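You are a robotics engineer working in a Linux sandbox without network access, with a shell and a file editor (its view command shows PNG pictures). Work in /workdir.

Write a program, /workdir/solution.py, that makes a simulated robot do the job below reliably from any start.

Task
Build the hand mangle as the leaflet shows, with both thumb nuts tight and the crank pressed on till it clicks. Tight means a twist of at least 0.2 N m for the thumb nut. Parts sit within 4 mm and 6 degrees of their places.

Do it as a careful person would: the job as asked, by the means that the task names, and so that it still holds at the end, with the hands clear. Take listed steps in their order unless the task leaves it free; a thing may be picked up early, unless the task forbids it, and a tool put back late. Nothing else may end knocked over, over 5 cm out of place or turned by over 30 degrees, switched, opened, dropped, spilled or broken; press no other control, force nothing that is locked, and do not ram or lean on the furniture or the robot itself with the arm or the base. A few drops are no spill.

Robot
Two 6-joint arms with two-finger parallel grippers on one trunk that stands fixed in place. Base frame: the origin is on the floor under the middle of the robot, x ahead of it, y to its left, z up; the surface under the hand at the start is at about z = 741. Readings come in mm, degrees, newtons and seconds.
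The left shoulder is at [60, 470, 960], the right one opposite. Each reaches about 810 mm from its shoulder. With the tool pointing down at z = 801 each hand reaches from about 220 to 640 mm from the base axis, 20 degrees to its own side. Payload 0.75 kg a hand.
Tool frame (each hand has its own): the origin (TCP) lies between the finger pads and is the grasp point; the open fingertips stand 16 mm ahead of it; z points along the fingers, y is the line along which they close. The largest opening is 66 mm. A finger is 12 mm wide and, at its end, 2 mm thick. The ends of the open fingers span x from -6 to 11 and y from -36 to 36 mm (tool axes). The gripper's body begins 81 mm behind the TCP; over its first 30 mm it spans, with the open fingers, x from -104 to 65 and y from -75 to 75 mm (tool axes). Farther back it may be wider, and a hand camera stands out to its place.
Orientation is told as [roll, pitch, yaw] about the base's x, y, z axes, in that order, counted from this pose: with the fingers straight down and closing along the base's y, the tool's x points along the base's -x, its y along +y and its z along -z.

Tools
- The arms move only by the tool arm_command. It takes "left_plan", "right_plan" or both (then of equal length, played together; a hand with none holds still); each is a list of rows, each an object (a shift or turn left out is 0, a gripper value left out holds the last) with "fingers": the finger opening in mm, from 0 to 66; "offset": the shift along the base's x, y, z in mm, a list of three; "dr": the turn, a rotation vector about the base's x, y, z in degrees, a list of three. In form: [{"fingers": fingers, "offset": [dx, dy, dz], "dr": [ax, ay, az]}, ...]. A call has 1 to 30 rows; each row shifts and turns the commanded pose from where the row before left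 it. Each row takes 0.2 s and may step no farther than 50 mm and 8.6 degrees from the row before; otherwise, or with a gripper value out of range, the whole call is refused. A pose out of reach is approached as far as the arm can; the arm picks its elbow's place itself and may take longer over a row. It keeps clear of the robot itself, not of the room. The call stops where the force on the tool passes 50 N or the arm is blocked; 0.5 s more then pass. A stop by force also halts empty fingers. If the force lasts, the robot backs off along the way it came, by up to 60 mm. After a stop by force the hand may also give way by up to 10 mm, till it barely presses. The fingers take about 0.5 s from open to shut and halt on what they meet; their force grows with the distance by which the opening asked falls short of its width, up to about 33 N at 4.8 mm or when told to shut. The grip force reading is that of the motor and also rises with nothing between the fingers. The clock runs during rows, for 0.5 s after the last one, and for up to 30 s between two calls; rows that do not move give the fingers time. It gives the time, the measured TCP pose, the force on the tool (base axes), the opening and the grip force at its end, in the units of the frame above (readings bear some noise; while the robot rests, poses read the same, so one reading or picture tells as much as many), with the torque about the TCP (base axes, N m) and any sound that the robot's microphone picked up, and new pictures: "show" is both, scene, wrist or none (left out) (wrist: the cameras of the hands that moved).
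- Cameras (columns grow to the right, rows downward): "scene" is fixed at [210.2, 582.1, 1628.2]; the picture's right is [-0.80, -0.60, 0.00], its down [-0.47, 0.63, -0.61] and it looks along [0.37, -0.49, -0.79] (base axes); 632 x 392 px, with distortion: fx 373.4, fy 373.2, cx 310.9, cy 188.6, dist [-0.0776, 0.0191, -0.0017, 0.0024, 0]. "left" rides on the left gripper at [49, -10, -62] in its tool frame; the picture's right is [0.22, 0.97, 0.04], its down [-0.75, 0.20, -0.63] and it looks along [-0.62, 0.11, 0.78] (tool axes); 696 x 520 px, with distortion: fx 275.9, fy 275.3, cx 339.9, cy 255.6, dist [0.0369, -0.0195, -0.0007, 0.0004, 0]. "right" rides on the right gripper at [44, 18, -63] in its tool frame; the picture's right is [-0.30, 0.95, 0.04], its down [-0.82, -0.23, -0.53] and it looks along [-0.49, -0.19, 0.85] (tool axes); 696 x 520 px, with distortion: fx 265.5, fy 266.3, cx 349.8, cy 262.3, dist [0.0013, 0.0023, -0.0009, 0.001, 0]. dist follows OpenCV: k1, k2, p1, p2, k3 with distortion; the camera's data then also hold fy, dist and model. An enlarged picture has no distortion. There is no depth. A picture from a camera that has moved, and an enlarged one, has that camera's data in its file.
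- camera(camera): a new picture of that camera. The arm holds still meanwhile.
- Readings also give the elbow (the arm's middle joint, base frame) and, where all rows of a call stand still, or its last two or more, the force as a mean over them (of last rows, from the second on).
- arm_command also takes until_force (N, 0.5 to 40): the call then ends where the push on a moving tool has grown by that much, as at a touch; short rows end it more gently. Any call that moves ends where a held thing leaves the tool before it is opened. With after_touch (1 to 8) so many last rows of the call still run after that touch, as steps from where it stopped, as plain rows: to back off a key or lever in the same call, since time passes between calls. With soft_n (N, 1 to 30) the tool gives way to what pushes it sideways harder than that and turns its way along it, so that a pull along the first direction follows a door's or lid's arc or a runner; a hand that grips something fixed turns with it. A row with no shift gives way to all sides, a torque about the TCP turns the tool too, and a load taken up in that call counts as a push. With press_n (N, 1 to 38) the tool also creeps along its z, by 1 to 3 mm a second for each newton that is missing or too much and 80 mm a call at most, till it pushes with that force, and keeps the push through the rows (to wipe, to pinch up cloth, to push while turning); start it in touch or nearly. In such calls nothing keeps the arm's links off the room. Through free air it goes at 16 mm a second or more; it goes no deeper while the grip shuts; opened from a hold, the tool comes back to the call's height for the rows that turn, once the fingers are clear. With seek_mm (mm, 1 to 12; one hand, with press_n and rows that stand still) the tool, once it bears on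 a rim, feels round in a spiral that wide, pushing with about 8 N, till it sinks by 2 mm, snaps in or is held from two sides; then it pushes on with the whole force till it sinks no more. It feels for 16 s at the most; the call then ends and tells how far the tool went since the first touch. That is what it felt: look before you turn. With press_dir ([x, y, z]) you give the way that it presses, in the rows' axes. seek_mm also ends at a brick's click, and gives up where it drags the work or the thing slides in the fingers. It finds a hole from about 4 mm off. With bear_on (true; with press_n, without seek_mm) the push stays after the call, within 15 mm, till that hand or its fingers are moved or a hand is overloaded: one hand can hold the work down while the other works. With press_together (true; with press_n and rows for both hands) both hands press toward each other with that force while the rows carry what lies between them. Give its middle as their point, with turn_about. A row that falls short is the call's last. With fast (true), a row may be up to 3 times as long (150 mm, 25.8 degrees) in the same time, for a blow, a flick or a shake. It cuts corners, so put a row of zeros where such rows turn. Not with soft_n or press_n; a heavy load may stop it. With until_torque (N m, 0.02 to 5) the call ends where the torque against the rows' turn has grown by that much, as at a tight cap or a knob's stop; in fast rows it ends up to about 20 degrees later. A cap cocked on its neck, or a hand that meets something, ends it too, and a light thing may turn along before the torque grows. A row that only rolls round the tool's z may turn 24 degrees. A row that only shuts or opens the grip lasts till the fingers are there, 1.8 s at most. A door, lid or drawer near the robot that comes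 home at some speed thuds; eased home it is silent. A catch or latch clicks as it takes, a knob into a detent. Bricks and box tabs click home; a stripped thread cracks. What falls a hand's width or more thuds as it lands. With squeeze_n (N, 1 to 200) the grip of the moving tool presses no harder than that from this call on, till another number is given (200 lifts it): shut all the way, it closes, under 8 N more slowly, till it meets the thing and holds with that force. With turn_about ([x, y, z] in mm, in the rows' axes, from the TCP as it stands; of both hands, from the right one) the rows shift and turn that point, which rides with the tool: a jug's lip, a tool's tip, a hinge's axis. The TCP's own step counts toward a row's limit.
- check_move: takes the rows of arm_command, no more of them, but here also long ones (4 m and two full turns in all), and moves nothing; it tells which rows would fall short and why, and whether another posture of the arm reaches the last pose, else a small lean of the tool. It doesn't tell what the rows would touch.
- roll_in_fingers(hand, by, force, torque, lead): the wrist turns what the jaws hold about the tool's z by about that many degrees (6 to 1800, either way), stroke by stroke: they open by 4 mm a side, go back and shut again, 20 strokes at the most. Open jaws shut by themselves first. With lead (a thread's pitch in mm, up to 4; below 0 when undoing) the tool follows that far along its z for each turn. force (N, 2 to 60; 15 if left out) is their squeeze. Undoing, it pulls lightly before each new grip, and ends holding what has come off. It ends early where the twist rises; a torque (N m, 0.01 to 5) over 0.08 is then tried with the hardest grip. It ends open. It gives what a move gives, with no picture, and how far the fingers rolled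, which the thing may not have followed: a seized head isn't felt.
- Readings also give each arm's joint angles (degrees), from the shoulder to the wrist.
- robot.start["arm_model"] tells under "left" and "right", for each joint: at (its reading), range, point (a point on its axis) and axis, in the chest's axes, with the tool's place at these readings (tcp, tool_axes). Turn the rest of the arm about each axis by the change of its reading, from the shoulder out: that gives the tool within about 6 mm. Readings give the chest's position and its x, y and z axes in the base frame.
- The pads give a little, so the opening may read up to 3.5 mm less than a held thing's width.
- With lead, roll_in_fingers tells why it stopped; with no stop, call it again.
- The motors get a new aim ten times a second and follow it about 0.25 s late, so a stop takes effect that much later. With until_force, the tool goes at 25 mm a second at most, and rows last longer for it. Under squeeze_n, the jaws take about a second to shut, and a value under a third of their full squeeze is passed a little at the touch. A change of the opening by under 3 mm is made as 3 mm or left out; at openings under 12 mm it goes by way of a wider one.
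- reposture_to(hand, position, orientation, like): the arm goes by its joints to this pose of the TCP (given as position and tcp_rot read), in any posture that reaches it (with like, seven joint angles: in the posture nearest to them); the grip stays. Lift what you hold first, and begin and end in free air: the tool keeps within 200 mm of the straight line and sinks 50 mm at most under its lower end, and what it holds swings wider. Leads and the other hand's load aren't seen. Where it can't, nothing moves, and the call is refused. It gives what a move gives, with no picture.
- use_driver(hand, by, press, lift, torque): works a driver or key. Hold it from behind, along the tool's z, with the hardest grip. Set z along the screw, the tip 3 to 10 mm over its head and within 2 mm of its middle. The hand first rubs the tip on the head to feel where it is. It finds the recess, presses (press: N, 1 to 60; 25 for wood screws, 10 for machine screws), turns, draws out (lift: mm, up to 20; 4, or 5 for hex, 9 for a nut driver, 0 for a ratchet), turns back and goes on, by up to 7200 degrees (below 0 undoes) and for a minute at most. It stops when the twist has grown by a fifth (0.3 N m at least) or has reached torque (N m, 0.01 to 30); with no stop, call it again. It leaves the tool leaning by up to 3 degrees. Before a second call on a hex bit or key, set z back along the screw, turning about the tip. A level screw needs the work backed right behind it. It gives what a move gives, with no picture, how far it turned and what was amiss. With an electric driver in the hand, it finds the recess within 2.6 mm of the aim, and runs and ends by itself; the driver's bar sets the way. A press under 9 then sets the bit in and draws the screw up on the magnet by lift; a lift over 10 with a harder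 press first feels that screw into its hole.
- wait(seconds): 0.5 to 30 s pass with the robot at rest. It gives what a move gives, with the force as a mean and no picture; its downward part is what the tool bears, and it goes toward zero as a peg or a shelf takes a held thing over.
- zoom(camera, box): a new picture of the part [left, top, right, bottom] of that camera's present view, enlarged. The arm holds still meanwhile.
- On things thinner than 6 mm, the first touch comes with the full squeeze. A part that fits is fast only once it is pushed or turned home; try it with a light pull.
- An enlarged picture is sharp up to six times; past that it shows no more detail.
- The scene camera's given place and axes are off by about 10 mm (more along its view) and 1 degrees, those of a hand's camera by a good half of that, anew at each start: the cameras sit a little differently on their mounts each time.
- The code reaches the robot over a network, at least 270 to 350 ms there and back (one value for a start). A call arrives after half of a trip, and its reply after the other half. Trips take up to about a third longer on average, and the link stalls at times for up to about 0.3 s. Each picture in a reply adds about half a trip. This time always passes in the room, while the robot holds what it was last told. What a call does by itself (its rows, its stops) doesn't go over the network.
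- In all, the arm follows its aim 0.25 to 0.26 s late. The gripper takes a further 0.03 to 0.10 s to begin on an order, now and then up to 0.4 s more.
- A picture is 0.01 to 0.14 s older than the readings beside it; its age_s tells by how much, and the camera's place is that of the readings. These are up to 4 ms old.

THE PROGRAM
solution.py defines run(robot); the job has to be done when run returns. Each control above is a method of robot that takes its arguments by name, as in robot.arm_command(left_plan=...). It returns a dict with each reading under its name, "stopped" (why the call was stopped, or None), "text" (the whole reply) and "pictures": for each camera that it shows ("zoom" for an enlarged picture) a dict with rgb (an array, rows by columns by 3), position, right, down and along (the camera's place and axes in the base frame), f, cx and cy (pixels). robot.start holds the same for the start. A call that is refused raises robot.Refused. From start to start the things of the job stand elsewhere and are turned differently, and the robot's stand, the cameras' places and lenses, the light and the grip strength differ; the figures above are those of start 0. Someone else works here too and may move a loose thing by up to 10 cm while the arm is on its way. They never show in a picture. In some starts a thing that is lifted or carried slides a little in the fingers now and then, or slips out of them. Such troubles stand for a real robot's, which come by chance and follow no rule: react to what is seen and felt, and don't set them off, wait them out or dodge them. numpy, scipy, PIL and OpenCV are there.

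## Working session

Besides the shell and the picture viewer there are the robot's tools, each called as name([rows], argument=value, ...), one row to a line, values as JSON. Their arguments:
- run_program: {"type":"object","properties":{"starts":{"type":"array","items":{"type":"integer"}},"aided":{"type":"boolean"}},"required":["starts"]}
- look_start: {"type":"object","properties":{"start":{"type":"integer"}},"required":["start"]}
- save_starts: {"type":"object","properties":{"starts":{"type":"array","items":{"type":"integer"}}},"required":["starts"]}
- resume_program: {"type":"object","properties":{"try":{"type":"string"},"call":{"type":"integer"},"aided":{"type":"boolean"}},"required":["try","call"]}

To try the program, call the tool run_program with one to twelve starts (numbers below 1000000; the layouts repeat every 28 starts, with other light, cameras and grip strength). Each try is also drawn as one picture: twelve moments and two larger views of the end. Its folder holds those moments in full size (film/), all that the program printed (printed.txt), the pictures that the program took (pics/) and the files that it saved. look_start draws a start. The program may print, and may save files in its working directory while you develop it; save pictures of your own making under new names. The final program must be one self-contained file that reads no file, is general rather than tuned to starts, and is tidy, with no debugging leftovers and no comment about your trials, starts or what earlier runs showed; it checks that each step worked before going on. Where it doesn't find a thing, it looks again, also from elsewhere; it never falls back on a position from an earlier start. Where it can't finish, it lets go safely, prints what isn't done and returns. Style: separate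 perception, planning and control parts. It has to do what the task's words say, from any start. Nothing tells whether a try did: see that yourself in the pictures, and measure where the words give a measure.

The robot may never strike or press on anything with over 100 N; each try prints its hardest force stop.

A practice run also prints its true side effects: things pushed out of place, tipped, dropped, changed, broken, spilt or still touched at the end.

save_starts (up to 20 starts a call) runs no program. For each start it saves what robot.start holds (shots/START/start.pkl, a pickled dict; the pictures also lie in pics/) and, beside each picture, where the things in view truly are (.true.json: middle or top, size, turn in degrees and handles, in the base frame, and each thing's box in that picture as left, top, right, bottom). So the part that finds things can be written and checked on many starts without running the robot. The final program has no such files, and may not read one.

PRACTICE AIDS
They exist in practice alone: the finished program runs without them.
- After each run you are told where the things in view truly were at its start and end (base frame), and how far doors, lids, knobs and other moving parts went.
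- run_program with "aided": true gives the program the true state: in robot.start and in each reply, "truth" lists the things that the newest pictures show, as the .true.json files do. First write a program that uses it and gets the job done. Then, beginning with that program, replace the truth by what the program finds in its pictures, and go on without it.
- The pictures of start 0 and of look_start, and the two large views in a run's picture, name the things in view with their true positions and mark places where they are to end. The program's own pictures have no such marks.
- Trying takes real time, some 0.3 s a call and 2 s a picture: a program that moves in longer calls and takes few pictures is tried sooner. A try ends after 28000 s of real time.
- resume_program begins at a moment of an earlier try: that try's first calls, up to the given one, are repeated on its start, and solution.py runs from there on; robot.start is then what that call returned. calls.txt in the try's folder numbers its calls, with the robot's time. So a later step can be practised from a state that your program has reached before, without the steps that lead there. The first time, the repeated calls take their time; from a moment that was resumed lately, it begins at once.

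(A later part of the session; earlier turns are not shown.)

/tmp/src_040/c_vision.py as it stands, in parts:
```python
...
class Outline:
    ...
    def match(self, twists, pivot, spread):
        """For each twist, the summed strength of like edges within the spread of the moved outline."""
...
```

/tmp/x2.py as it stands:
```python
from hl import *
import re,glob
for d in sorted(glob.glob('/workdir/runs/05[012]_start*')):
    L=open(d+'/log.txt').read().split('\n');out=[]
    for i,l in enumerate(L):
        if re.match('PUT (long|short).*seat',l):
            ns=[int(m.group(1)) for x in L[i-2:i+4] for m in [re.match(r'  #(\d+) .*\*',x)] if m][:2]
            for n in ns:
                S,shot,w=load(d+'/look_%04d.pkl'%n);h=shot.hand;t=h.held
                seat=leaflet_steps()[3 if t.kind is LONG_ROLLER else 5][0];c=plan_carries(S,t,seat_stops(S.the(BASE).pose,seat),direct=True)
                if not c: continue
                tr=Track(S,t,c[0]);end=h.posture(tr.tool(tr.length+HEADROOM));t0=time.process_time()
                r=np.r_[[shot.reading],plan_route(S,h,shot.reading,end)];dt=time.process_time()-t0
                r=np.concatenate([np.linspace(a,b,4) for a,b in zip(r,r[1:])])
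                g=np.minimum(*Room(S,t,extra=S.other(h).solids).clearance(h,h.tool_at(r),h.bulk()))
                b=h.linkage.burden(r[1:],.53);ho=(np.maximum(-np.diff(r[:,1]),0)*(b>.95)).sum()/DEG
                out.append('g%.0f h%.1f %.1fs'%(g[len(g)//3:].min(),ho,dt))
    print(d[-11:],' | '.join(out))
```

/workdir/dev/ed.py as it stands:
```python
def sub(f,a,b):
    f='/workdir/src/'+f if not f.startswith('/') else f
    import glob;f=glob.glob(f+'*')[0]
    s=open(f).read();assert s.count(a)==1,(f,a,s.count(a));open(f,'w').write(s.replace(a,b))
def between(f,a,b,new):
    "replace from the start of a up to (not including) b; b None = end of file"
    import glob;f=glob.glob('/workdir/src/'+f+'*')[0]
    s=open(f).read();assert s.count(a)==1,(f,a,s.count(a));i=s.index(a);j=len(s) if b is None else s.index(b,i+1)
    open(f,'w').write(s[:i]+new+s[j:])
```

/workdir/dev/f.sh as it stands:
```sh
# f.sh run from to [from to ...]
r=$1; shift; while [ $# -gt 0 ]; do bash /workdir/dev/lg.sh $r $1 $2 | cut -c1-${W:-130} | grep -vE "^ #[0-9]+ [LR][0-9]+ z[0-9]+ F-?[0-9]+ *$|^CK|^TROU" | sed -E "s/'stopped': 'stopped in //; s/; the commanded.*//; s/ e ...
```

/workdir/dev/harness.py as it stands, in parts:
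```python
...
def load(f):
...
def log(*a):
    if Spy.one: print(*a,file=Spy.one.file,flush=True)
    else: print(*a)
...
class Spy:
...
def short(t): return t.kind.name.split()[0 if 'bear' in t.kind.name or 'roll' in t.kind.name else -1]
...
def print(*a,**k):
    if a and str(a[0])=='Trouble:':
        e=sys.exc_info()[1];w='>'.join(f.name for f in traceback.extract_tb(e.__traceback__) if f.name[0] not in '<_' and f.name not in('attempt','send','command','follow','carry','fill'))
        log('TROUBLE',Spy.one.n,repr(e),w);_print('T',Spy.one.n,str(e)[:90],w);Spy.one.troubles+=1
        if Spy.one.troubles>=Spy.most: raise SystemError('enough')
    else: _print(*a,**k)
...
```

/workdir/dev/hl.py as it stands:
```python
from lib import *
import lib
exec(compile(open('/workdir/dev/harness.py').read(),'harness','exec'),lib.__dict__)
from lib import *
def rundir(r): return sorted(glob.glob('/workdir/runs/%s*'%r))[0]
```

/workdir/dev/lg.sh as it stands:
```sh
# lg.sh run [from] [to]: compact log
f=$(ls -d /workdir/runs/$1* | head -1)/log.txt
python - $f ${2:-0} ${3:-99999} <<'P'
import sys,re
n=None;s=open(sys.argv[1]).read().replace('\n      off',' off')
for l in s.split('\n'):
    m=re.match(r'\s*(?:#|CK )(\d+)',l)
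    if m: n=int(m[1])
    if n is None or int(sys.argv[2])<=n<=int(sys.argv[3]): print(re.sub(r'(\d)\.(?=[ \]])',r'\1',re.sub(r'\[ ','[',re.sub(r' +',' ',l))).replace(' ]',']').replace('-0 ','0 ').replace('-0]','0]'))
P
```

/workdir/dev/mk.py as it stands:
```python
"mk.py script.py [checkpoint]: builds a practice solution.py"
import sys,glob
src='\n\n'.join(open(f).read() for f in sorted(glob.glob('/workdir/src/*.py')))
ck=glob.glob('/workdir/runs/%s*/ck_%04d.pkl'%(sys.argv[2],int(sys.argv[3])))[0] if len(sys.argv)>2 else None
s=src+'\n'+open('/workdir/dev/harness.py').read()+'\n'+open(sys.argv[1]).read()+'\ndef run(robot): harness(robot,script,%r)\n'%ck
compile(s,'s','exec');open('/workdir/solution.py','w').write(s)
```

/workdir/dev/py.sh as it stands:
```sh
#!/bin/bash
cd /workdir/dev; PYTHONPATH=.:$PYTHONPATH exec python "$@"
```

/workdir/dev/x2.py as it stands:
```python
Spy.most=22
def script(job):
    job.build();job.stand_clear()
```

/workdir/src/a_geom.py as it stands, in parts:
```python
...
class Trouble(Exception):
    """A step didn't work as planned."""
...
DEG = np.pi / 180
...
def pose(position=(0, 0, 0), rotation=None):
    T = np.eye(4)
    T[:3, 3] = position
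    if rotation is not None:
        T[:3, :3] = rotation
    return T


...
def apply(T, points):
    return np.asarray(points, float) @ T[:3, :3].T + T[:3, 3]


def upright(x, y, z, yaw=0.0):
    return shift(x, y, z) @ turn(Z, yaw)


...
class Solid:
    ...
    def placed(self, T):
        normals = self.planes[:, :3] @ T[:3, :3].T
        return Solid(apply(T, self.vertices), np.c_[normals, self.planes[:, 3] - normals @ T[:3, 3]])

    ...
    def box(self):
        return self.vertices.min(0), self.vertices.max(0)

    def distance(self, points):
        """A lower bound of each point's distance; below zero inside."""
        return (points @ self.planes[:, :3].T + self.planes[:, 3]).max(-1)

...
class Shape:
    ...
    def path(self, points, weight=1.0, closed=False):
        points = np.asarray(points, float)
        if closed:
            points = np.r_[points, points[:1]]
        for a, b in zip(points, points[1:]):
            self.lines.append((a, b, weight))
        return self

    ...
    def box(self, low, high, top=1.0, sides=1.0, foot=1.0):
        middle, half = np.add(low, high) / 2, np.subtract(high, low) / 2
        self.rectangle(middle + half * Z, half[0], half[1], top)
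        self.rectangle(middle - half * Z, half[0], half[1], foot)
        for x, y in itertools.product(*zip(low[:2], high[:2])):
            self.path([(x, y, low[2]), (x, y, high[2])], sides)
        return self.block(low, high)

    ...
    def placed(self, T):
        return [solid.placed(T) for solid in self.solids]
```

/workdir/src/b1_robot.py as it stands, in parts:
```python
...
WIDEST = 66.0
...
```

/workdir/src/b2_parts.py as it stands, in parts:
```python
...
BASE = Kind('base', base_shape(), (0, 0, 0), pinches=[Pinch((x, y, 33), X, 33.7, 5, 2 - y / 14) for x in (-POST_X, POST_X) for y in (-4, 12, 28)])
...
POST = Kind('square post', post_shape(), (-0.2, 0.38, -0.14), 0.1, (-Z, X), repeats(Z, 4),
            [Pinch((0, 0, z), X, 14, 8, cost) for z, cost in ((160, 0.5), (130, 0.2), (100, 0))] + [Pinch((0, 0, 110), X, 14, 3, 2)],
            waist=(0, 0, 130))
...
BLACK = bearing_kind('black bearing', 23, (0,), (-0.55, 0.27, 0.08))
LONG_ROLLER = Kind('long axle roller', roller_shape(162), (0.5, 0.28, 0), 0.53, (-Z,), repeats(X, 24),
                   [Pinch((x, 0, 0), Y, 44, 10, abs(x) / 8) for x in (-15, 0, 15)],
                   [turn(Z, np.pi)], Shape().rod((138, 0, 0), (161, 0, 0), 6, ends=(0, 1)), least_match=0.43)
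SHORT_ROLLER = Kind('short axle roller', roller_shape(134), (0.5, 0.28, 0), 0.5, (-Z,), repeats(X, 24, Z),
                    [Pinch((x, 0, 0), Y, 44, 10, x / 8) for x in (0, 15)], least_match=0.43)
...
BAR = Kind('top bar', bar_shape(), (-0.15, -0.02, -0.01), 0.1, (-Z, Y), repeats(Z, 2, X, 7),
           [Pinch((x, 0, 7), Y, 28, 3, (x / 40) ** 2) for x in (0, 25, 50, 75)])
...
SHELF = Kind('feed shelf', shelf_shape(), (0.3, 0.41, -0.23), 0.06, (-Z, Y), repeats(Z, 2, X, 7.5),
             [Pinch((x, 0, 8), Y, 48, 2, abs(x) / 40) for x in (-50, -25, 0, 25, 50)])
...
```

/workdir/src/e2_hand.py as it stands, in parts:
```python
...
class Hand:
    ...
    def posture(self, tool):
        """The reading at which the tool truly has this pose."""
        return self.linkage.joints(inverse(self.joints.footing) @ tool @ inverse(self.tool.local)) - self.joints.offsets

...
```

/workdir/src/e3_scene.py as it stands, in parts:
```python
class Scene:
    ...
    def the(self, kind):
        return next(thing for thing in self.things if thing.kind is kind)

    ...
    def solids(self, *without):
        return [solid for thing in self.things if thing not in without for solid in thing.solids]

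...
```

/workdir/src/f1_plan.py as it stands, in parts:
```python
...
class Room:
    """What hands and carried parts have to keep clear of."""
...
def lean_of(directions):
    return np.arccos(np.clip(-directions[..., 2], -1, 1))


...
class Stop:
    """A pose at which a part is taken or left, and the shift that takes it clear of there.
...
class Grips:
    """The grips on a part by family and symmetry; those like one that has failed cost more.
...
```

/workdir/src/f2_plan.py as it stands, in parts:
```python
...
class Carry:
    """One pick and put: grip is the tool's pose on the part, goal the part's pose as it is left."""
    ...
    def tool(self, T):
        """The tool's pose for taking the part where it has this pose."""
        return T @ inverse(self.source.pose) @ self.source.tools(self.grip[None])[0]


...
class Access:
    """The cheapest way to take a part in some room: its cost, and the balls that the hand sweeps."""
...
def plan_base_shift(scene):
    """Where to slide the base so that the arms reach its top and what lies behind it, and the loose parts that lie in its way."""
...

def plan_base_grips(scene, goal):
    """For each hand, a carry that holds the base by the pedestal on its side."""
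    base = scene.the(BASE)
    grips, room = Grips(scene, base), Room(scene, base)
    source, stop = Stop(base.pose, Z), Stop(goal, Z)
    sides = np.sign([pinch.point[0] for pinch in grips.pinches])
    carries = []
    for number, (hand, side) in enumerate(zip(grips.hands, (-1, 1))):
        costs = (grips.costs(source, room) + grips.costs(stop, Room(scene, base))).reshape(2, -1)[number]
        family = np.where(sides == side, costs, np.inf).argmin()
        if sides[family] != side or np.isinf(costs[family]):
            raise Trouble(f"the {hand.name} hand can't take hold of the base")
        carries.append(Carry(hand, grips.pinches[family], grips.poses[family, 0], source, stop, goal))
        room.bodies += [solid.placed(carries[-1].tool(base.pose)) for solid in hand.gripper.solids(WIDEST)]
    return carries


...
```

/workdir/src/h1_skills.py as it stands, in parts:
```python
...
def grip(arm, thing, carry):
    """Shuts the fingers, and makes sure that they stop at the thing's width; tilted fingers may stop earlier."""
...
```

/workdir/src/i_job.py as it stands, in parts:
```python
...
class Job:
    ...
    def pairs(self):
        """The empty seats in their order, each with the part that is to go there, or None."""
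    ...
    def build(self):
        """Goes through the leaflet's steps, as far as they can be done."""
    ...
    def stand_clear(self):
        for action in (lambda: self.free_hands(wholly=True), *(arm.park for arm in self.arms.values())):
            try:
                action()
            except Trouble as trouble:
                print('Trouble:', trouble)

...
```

run_program(starts=[56,57], aided=true)

```text
start 56: the program ran to its end; ended at 702 s after 285 calls; force stops 0; side effects: none; picture: runs/057_start56/film.png
truly, at the start (base frame, mm): mangle base middle [527.0, -15.0, 790.0], turned -92.0 degrees; drip pan middle [584.0, 199.0, 757.0], turned 171.0 degrees; feed shelf middle [369.0, 179.0, 754.0], turned -90.0 degrees; top bar middle [519.0, 277.0, 754.0], turned 171.0 degrees; long axle roller middle [535.0, 425.0, 769.0], turned 81.0 degrees; short axle roller middle [521.0, 352.0, 769.0], turned 81.0 degrees; square post middle [570.0, -244.0, 845.0], turned -164.0 degrees; beech bearing middle [633.0, -38.0, 758.0], turned -167.0 degrees; red bearing middle [515.0, -298.0, 770.0], turned -92.0 degrees; black bearing middle [499.0, -362.0, 759.0], turned -118.0 degrees; pressure spring middle [474.0, -404.0, 761.0], turned 17.0 degrees; thick washer middle [379.0, -339.0, 757.0], turned 88.0 degrees; square post middle [589.0, -294.0, 845.0], turned 3.0 degrees; beech bearing middle [580.0, -515.0, 758.0], turned -135.0 degrees; red bearing middle [408.0, -46.0, 764.0], turned 11.0 degrees; black bearing middle [323.0, -13.0, 753.0], turned -53.0 degrees
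truly, at the end (base frame, mm): mangle base middle [527.0, -15.0, 790.0], turned -92.0 degrees; drip pan middle [585.0, 200.0, 757.0], turned 171.0 degrees; feed shelf middle [477.0, 140.0, 761.0], turned -89.0 degrees; top bar middle [522.0, 390.0, 754.0], turned 171.0 degrees; long axle roller middle [535.0, 426.0, 769.0], turned 81.0 degrees; short axle roller middle [521.0, 352.0, 769.0], turned 81.0 degrees; square post middle [570.0, -244.0, 845.0], turned -164.0 degrees; beech bearing middle [633.0, -38.0, 758.0], turned -167.0 degrees; red bearing middle [515.0, -298.0, 770.0], turned -92.0 degrees; black bearing middle [406.0, -146.0, 753.0], turned 39.0 degrees; pressure spring middle [474.0, -404.0, 761.0], turned 17.0 degrees; thick washer middle [379.0, -339.0, 757.0], turned 88.0 degrees; square post middle [471.0, -267.0, 845.0], turned -6.0 degrees; beech bearing middle [580.0, -515.0, 758.0], turned -135.0 degrees; red bearing middle [408.0, -46.0, 764.0], turned 12.0 degrees; black bearing middle [323.0, -13.0, 753.0], turned -53.0 degrees
[('post', array([ 566. , -248.4,  845.1]), 0), ('black', array([318.8, -16.6, 751.7]), 1), ('post', array([ 467. , -270.9,  845.2]), 0), ('black', array([ 402.2, -149.1,  752. ]), 179), ('bar', array([518.7, 387.5, 754.3]), 0), ('shelf', array([473.4, 136.3, 760.4]), 4)]
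["a drip pan isn't in its place", "a square post isn't in its place", "a square post isn't in its place"]
calls 285 time 701.5 cpu 127 MB 314

start 57: the program ran to its end; ended at 757 s after 292 calls; force stops 0; side effects: none; picture: runs/057_start57/film.png
truly, at the start (base frame, mm): mangle base middle [594.0, 32.0, 784.0], turned -111.0 degrees; drip pan middle [681.0, 245.0, 751.0], turned -177.0 degrees; feed shelf middle [457.0, 186.0, 748.0], turned -105.0 degrees; top bar middle [605.0, 312.0, 748.0], turned -175.0 degrees; long axle roller middle [577.0, 380.0, 763.0], turned -87.0 degrees; short axle roller middle [587.0, 456.0, 763.0], turned -87.0 degrees; square post middle [673.0, -230.0, 839.0], turned 86.0 degrees; beech bearing middle [473.0, 57.0, 752.0], turned -148.0 degrees; red bearing middle [577.0, -299.0, 763.0], turned -169.0 degrees; black bearing middle [636.0, -521.0, 747.0], turned 159.0 degrees; pressure spring middle [516.0, -309.0, 755.0], turned -6.0 degrees; thick washer middle [444.0, -313.0, 751.0], turned 67.0 degrees; square post middle [659.0, -294.0, 839.0], turned 69.0 degrees; beech bearing middle [699.0, -399.0, 755.0], turned 87.0 degrees; red bearing middle [604.0, -192.0, 763.0], turned -122.0 degrees; black bearing middle [438.0, -35.0, 747.0], turned 120.0 degrees
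truly, at the end (base frame, mm): mangle base middle [594.0, 32.0, 784.0], turned -111.0 degrees; drip pan middle [682.0, 244.0, 751.0], turned -177.0 degrees; feed shelf middle [525.0, 221.0, 749.0], turned -100.0 degrees; top bar middle [586.0, 537.0, 742.0], turned -177.0 degrees; long axle roller middle [577.0, 380.0, 763.0], turned -87.0 degrees; short axle roller middle [587.0, 455.0, 763.0], turned -87.0 degrees; square post middle [682.0, -225.0, 839.0], turned 78.0 degrees; beech bearing middle [473.0, 57.0, 752.0], turned -148.0 degrees; red bearing middle [576.0, -363.0, 763.0], turned -171.0 degrees; black bearing middle [524.0, -55.0, 759.0], turned 159.0 degrees; pressure spring middle [516.0, -309.0, 755.0], turned -6.0 degrees; thick washer middle [445.0, -313.0, 751.0], turned 67.0 degrees; square post middle [579.0, -249.0, 759.0], turned 24.0 degrees; beech bearing middle [699.0, -399.0, 755.0], turned 87.0 degrees; red bearing middle [599.0, -148.0, 757.0], turned -93.0 degrees; black bearing middle [438.0, -35.0, 747.0], turned 120.0 degrees
T 118 Singular matrix dump>glide>learn>solve
[('black', array([440.6, -34. , 744.6]), 0), ('post', array([ 684.5, -224.2,  836.4]), 7), ('post', array([ 582.4, -249.3,  757.4]), 83), ('black', array([527.1, -53.9, 756.3]), 0), ('bar', array([588.7, 538. , 740.5]), 0), ('shelf', array([527.9, 222.3, 746.8]), 0)]
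["a drip pan isn't in its place", "a square post isn't in its place", "a square post isn't in its place"]
calls 292 time 756.4 cpu 144 MB 340
```

```bash
cd /workdir/dev; cat > /tmp/a.py <<'E'
from hl import *
for r,n in (('057_start57',292),('057_start56',285)):
    job=load(rundir(r)+'/ck_%04d.pkl'%n);S=job.scene
    site,bl=plan_base_shift(S);print(S.the(BASE).pose[:3,3],site[:3,3],[short(t) for t in bl])
    for seat,t in job.pairs():
        if t.kind in (POST,BLACK,BAR,SHELF,LONG_ROLLER,SHORT_ROLLER):
            S.the(BASE).local=S.the(BASE).local
            print(short(t),t.middle,int(t.tilt/DEG),round(Access(S,t,Room(S,t)).cost,1))
E
./py.sh /tmp/a.py
cat > x9.py <<'E'
Spy.most=12
def script(job):
    job.steps=job.steps[:2];job.build();job.stand_clear()
E
python mk.py x9.py 057_start57 292
```

```text
[596.7  33.5 733.5] [436.7  33.5 733.5] ['beech', 'black', 'red', 'black', 'shelf']
post [ 684.5 -224.2  836.4] 7 0.5
post [ 582.4 -249.3  757.4] 83 0.5
long [579.4 380.9 762.3] 0 0.1
short [590.  456.2 761.6] 0 0.4
black [440.6 -34.  744.6] 0 0.1
black [527.1 -53.9 756.3] 0 11.6
bar [588.7 538.  740.5] 0 0.2
shelf [527.9 222.3 746.8] 0 0.1
[522.2 -18.  741.8] [432.2  12.  741.8] ['red', 'black', 'shelf']
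post [ 566.  -248.4  845.1] 0 0.2
post [ 467.  -270.9  845.2] 0 0.2
long [530.8 422.8 769.2] 0 1.8
short [516.9 348.5 769.7] 0 1.5
black [318.8 -16.6 751.7] 1 0.1
black [ 402.2 -149.1  752. ] 179 0.3
bar [518.7 387.5 754.3] 0 inf
shelf [473.4 136.3 760.4] 4 1.1
```

resume_program(try="057_start57", call=292, aided=true)

```text
start 57: the program ran to its end; ended at 1374 s after 304 calls; force stops 0; side effects: none; picture: runs/058_start57/film.png
truly, at the start (base frame, mm): mangle base middle [594.0, 32.0, 784.0], turned -111.0 degrees; drip pan middle [681.0, 245.0, 751.0], turned -177.0 degrees; feed shelf middle [457.0, 186.0, 748.0], turned -105.0 degrees; top bar middle [605.0, 312.0, 748.0], turned -175.0 degrees; long axle roller middle [577.0, 380.0, 763.0], turned -87.0 degrees; short axle roller middle [587.0, 456.0, 763.0], turned -87.0 degrees; square post middle [673.0, -230.0, 839.0], turned 86.0 degrees; beech bearing middle [473.0, 57.0, 752.0], turned -148.0 degrees; red bearing middle [577.0, -299.0, 763.0], turned -169.0 degrees; black bearing middle [636.0, -521.0, 747.0], turned 159.0 degrees; pressure spring middle [516.0, -309.0, 755.0], turned -6.0 degrees; thick washer middle [444.0, -313.0, 751.0], turned 67.0 degrees; square post middle [659.0, -294.0, 839.0], turned 69.0 degrees; beech bearing middle [699.0, -399.0, 755.0], turned 87.0 degrees; red bearing middle [604.0, -192.0, 763.0], turned -122.0 degrees; black bearing middle [438.0, -35.0, 747.0], turned 120.0 degrees
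truly, at the end (base frame, mm): mangle base middle [594.0, 33.0, 784.0], turned -111.0 degrees; drip pan middle [682.0, 244.0, 751.0], turned -177.0 degrees; feed shelf middle [525.0, 221.0, 749.0], turned -100.0 degrees; top bar middle [586.0, 537.0, 742.0], turned -177.0 degrees; long axle roller middle [577.0, 380.0, 763.0], turned -87.0 degrees; short axle roller middle [587.0, 455.0, 763.0], turned -87.0 degrees; square post middle [682.0, -225.0, 839.0], turned 78.0 degrees; beech bearing middle [473.0, 57.0, 752.0], turned -148.0 degrees; red bearing middle [576.0, -363.0, 763.0], turned -171.0 degrees; black bearing middle [525.0, -55.0, 759.0], turned 159.0 degrees; pressure spring middle [516.0, -309.0, 755.0], turned -6.0 degrees; thick washer middle [445.0, -313.0, 751.0], turned 67.0 degrees; square post middle [579.0, -249.0, 759.0], turned 24.0 degrees; beech bearing middle [699.0, -399.0, 755.0], turned 87.0 degrees; red bearing middle [599.0, -148.0, 757.0], turned -93.0 degrees; black bearing middle [438.0, -35.0, 747.0], turned 120.0 degrees
T 306 the fingers are held up on their way round the base make_room>slide_base>reach_for>close_in
T 321 the fingers are held up on their way round the base make_room>slide_base>reach_for>close_in
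T 336 the fingers are held up on their way round the base make_room>slide_base>reach_for>close_in
T 351 the fingers are held up on their way round the base make_room>slide_base>reach_for>close_in
T 405 the fingers are held up on their way round the base make_room>slide_base>reach_for>close_in
T 420 the fingers are held up on their way round the base make_room>slide_base>reach_for>close_in
T 422 no hand can bring the drip pan to its place clear_way
T 460 no hand can bring the drip pan to its place clear_way
T 494 no hand can bring the drip pan to its place clear_way
T 528 no hand can bring the drip pan to its place clear_way
T 562 no hand can bring the drip pan to its place clear_way
T 596 no hand can bring the drip pan to its place clear_way
SystemError('enough') [('harness', 3420), ('script', 3430), ('build', 3253), ('attempt', 3244), ('print', 3394)] if Spy.one.troubles>=Spy.most: raise SystemError('enough')
["a drip pan isn't in its place", "a square post isn't in its place", "a square post isn't in its place"]
calls 596 time 1373.3 cpu 50 MB 328
```

```bash
cd /workdir/dev; W=150 bash f.sh 058_start57 293 310; cat > /tmp/a.py <<'E'
from hl import *
job=load(rundir('057_start57')+'/ck_0292.pkl');S=job.scene
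site,bl=plan_base_shift(S);b=S.the(BASE)
for c in plan_base_grips(S,site):
    h=c.hand;T=c.tool(b.pose)
    print(h.name,c.pinch.point,T[:3,3],lean_of(T[:3,2])/DEG,c.grip[:3,2],h.posture(T)/DEG)
    balls=h.gripper.balls(48)
    P=apply(T,balls[:,:3])
    for t in S.things:
        for i,s in enumerate(t.solids):
            d=s.distance(P)-balls[:,3]
            if d.min()<6: print('  ',short(t),i,d.min().round(1),balls[d.argmin()])
E
./py.sh /tmp/a.py
```

```text
 #293 L1 z1103 F-2 w48.0 
 #295 base 81/557 d0.9,0.1 | pan 96/257 d1.0,0.2 | shelf 85/196
 #296 L3 z796 F1 off -0.5,1.2,-0.5
 #297 base 76/624 | pan 70/298 d1.2,0.5 | shelf 88/252
 #298 L5 z773 F2 off 0.3,-0.1,0.8
 #299 L1 z773 F2 w33.8 
 #300 R1 z1098 F2 w48.0 
 #302 base 72/477 d0.9,0.2 | red 83/199 d1.0,0.2 | black 93/276
 #303 R4 z803 F3 off 1.9,-1.0,0.9
 #304 base 69/333 | red 79/150 | black 86/346
 #305 R5 z782 F5 off -2.1,3.5,3.3
 #306 R5 z838 F-4 off 0.8,-1.5,0.5
 #307 L1 z773 F2 w47.8 
 #308 L6 z818 F-4 off 1.8,1.9,-1.7
SLIDE [596.3 33.4 -111.2] [436.3 33.4 -99.2]

left (-117.0, -4, 33) [626.9 147.3 773.4] 37.49850436212339 [ 0.   0.6 -0.8] [-31.   53.8  67.5  15.   23.5 155.5]
   base 2 3.1 [ 10.1  39.5 -57.   11.9]
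   base 3 3.5 [ -4.  63. -93.  15.]
right (117.0, 12, 33) [561.6 -78.4 777. ] 37.49850436212339 [ 0.   0.6 -0.8] [ 48.1  65.1  43.3 -39.2  62.9  85.5]
   base 7 3.1 [ 10.1  39.5 -71.   11.9]
   base 8 2.3 [  8.3  45.  -93.   15. ]
   black 0 4.0 [ 13.5  30.4 -10.    5.1]
   black 1 4.2 [ 13.5 -30.4 -10.    5.1]
   black 2 4.0 [ 13.5  30.4 -10.    5.1]
```

```bash
cd /workdir/dev; cat > /tmp/e.py <<'E'
import sys;sys.path.insert(0,'/workdir/dev')
from ed import *
between('f2','''    base = scene.the(BASE)
    grips, room = Grips(scene, base), Room(scene, base)''','def plan_brace','''    base = scene.the(BASE)
    grips, source, stop = Grips(scene, base), Stop(base.pose, Z), Stop(goal, Z)
    pillars = [solid for solid in BASE.shape.solids if solid.box[1][2] > 50]
    room, later = (Room(scene, base, extra=[solid.placed(T) for solid in pillars]) for T in (base.pose, goal))
    sides = np.sign([pinch.point[0] for pinch in grips.pinches])
    carries = []
    for number, (hand, side) in enumerate(zip(grips.hands, (-1, 1))):
        costs = (grips.costs(source, room) + grips.costs(stop, later)).reshape(2, -1)[number]
        family = np.where(sides == side, costs, np.inf).argmin()
        if sides[family] != side or np.isinf(costs[family]):
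            raise Trouble(f"the {hand.name} hand can't take hold of the base")
        carries.append(Carry(hand, grips.pinches[family], grips.poses[family, 0], source, stop, goal))
        room.bodies += [solid.placed(carries[-1].tool(base.pose)) for solid in hand.gripper.solids(WIDEST)]
    return carries


''')
E
cat > /tmp/a.py <<'E'
from hl import *
import re
for d in sorted(glob.glob('/workdir/runs/05[2-5]_start*')):
    L=open(d+'/log.txt').read().split('\n');i=[k for k,l in enumerate(L) if l.startswith('SLIDE')]
    if not i: continue
    n=[int(m.group(1)) for l in L[i[0]:i[0]+6] for m in [re.match(r'\s+#(\d+) base',l)] if m]
    if not n: continue
    S,shot,w=load(d+'/look_%04d.pkl'%n[0]);b=S.the(BASE)
    g=np.array(re.findall(r'\[([^\]]*)\]',L[i[0]])[1].split(),float);site=upright(g[0],g[1],b.pose[2,3],g[2]*DEG)
    try: print(d[-11:],[(c.pinch.point[1],int(np.arctan2(c.grip[1,2],-c.grip[2,2])/DEG)) for c in plan_base_grips(S,site)],end=' ')
    except Trouble as e: print(d[-11:],e,end=' ')
print()
E
./py.sh /tmp/a.py | sed 's/_start/:/g'; python /tmp/e.py; ./py.sh /tmp/a.py | sed 's/_start/:/g'; cat ../src/*.py | awk '{l=length($0); if(l>150)a++; if(l>140)b++; if(l>130)c++; if(l>120)d++} END{print a,b,c,d,NR}'
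```

```text
052:14 [(28, 30), (28, 22)] 052:15 [(28, 7), (28, 30)] 052:16 [(-4, 37), (28, 15)] 052:17 [(28, 7), (28, 7)] 053:18 [(28, -7), (28, 15)] 053:19 [(28, 7), (28, 22)] 053:42 [(28, 30), (28, 22)] 053:44 [(-4, 37), (28, 7)] 054:28 [(28, 15), (28, 7)] 054:29 [(-4, 37), (-4, 37)] 054:30 [(28, 30), (28, 7)] 054:31 [(28, 30), (28, 7)] 054:70 [(28, 30), (28, 22)] 054:72 [(-4, 37), (28, 7)] 055:30 [(28, 30), (28, 7)] 055:32 [(28, 15), (28, 7)] 055:33 [(28, 7), (28, 15)] 055:34 [(28, 15), (28, 15)] 055:35 [(28, 22), (28, 15)] 055:36 [(-4, 37), (28, 7)] 055:37 [(28, 22), (28, 15)] 055:38 [(28, 7), (28, 15)] 055:39 [(-4, 44), (28, 15)] 055:40 [(28, 15), (28, 22)] 055:41 [(28, 15), (28, 30)] 055:72 [(-4, 37), (28, 7)] 
052:14 [(28, 30), (28, 22)] 052:15 [(28, 7), (28, 22)] 052:16 [(-4, 37), (28, 15)] 052:17 [(28, 7), (28, 7)] 053:18 [(28, -7), (28, 15)] 053:19 [(28, 7), (28, 22)] 053:42 [(28, 30), (28, 22)] 053:44 [(-4, 37), (28, 7)] 054:28 [(28, 15), (28, 7)] 054:29 [(-4, 37), (-4, 37)] 054:30 [(28, 22), (28, 7)] 054:31 [(28, 30), (28, 7)] 054:70 [(28, 30), (28, 22)] 054:72 [(-4, 37), (28, 7)] 055:30 [(28, 22), (28, 7)] 055:32 [(28, 15), (28, 7)] 055:33 [(28, 7), (28, 15)] 055:34 [(28, 15), (28, 15)] 055:35 [(28, 22), (28, 15)] 055:36 [(-4, 37), (28, 7)] 055:37 [(28, 22), (28, 15)] 055:38 [(28, 7), (28, 15)] 055:39 [(-4, 44), (28, 15)] 055:40 [(28, 15), (28, 22)] 055:41 [(28, 15), (28, 30)] 055:72 [(-4, 37), (28, 7)] 
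 14 49 103 3253
```

```bash
cd /workdir/dev; python - <<'E'
import sys;sys.path.insert(0,'/workdir/dev')
from ed import *
o=open('/workdir/src_bak_0345/f2_plan.py').read()
between('f2','def plan_base_grips','def plan_brace',o[o.index('def plan_base_grips'):o.index('def plan_brace')])
E
./py.sh fake.py 0 | tail -3 | cut -c1-200; python mk.py x2.py; df -h /workdir | tail -1
```

```text
/dev/vda        252G   14G   68G  18% /
Traceback (most recent call last):
  File "/workdir/dev/fake.py", line 44, in <module>
    job=fake_job(int(k));job.k=k;t=time.process_time();job.build();os.system('cp log.txt log%s.txt'%k)
                                                       ~~~~~~~~~^^
  File "/workdir/src/i_job.py", line 186, in build
    self.attempt(self.make_room, tries=6)
    ~~~~~~~~~~~~^^^^^^^^^^^^^^^^^^^^^^^^^
  File "harness", line 57, in <lambda>
    _s0=pickle.load(open('/workdir/shots/0/start.pkl','rb'))
                              ^^^^^^^^^^^^^
  File "/workdir/dev/fake.py", line 32, in _
    try: action(*a)
         ~~~~~~^^^^
  File "harness", line 57, in <lambda>
    _s0=pickle.load(open('/workdir/shots/0/start.pkl','rb'))
                              ^^^^^^^^^^^^^
  File "harness", line 116, in _
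  File "/workdir/src/i_job.py", line 109, in make_room
    site, blocking = plan_base_shift(self.scene)
                     ~~~~~~~~~~~~~~~^^^^^^^^^^^^
  File "/workdir/src/f2_plan.py", line 208, in plan_base_shift
    walled_in = [Access(scene, thing, room) for thing in loose if Access(scene, thing, Room(scene, *loose)).cost > 10]
                                                                  ~~~~~~^^^^^^^^^^^^^^^^^^^^^^^^^^^^^^^^^^^
  File "/workdir/src/f2_plan.py", line 90, in __init__
    grips, self.cost, self.balls = Grips(scene, thing), np.inf, np.zeros((1, 4))
                                   ~~~~~^^^^^^^^^^^^^^
  File "/workdir/src/f1_plan.py", line 110, in __init__
    for grip in thing.failed_grips:
                ^^^^^^^^^^^^^^^^^^
AttributeError: 'Thing' object has no attribute 'failed_grips'
```

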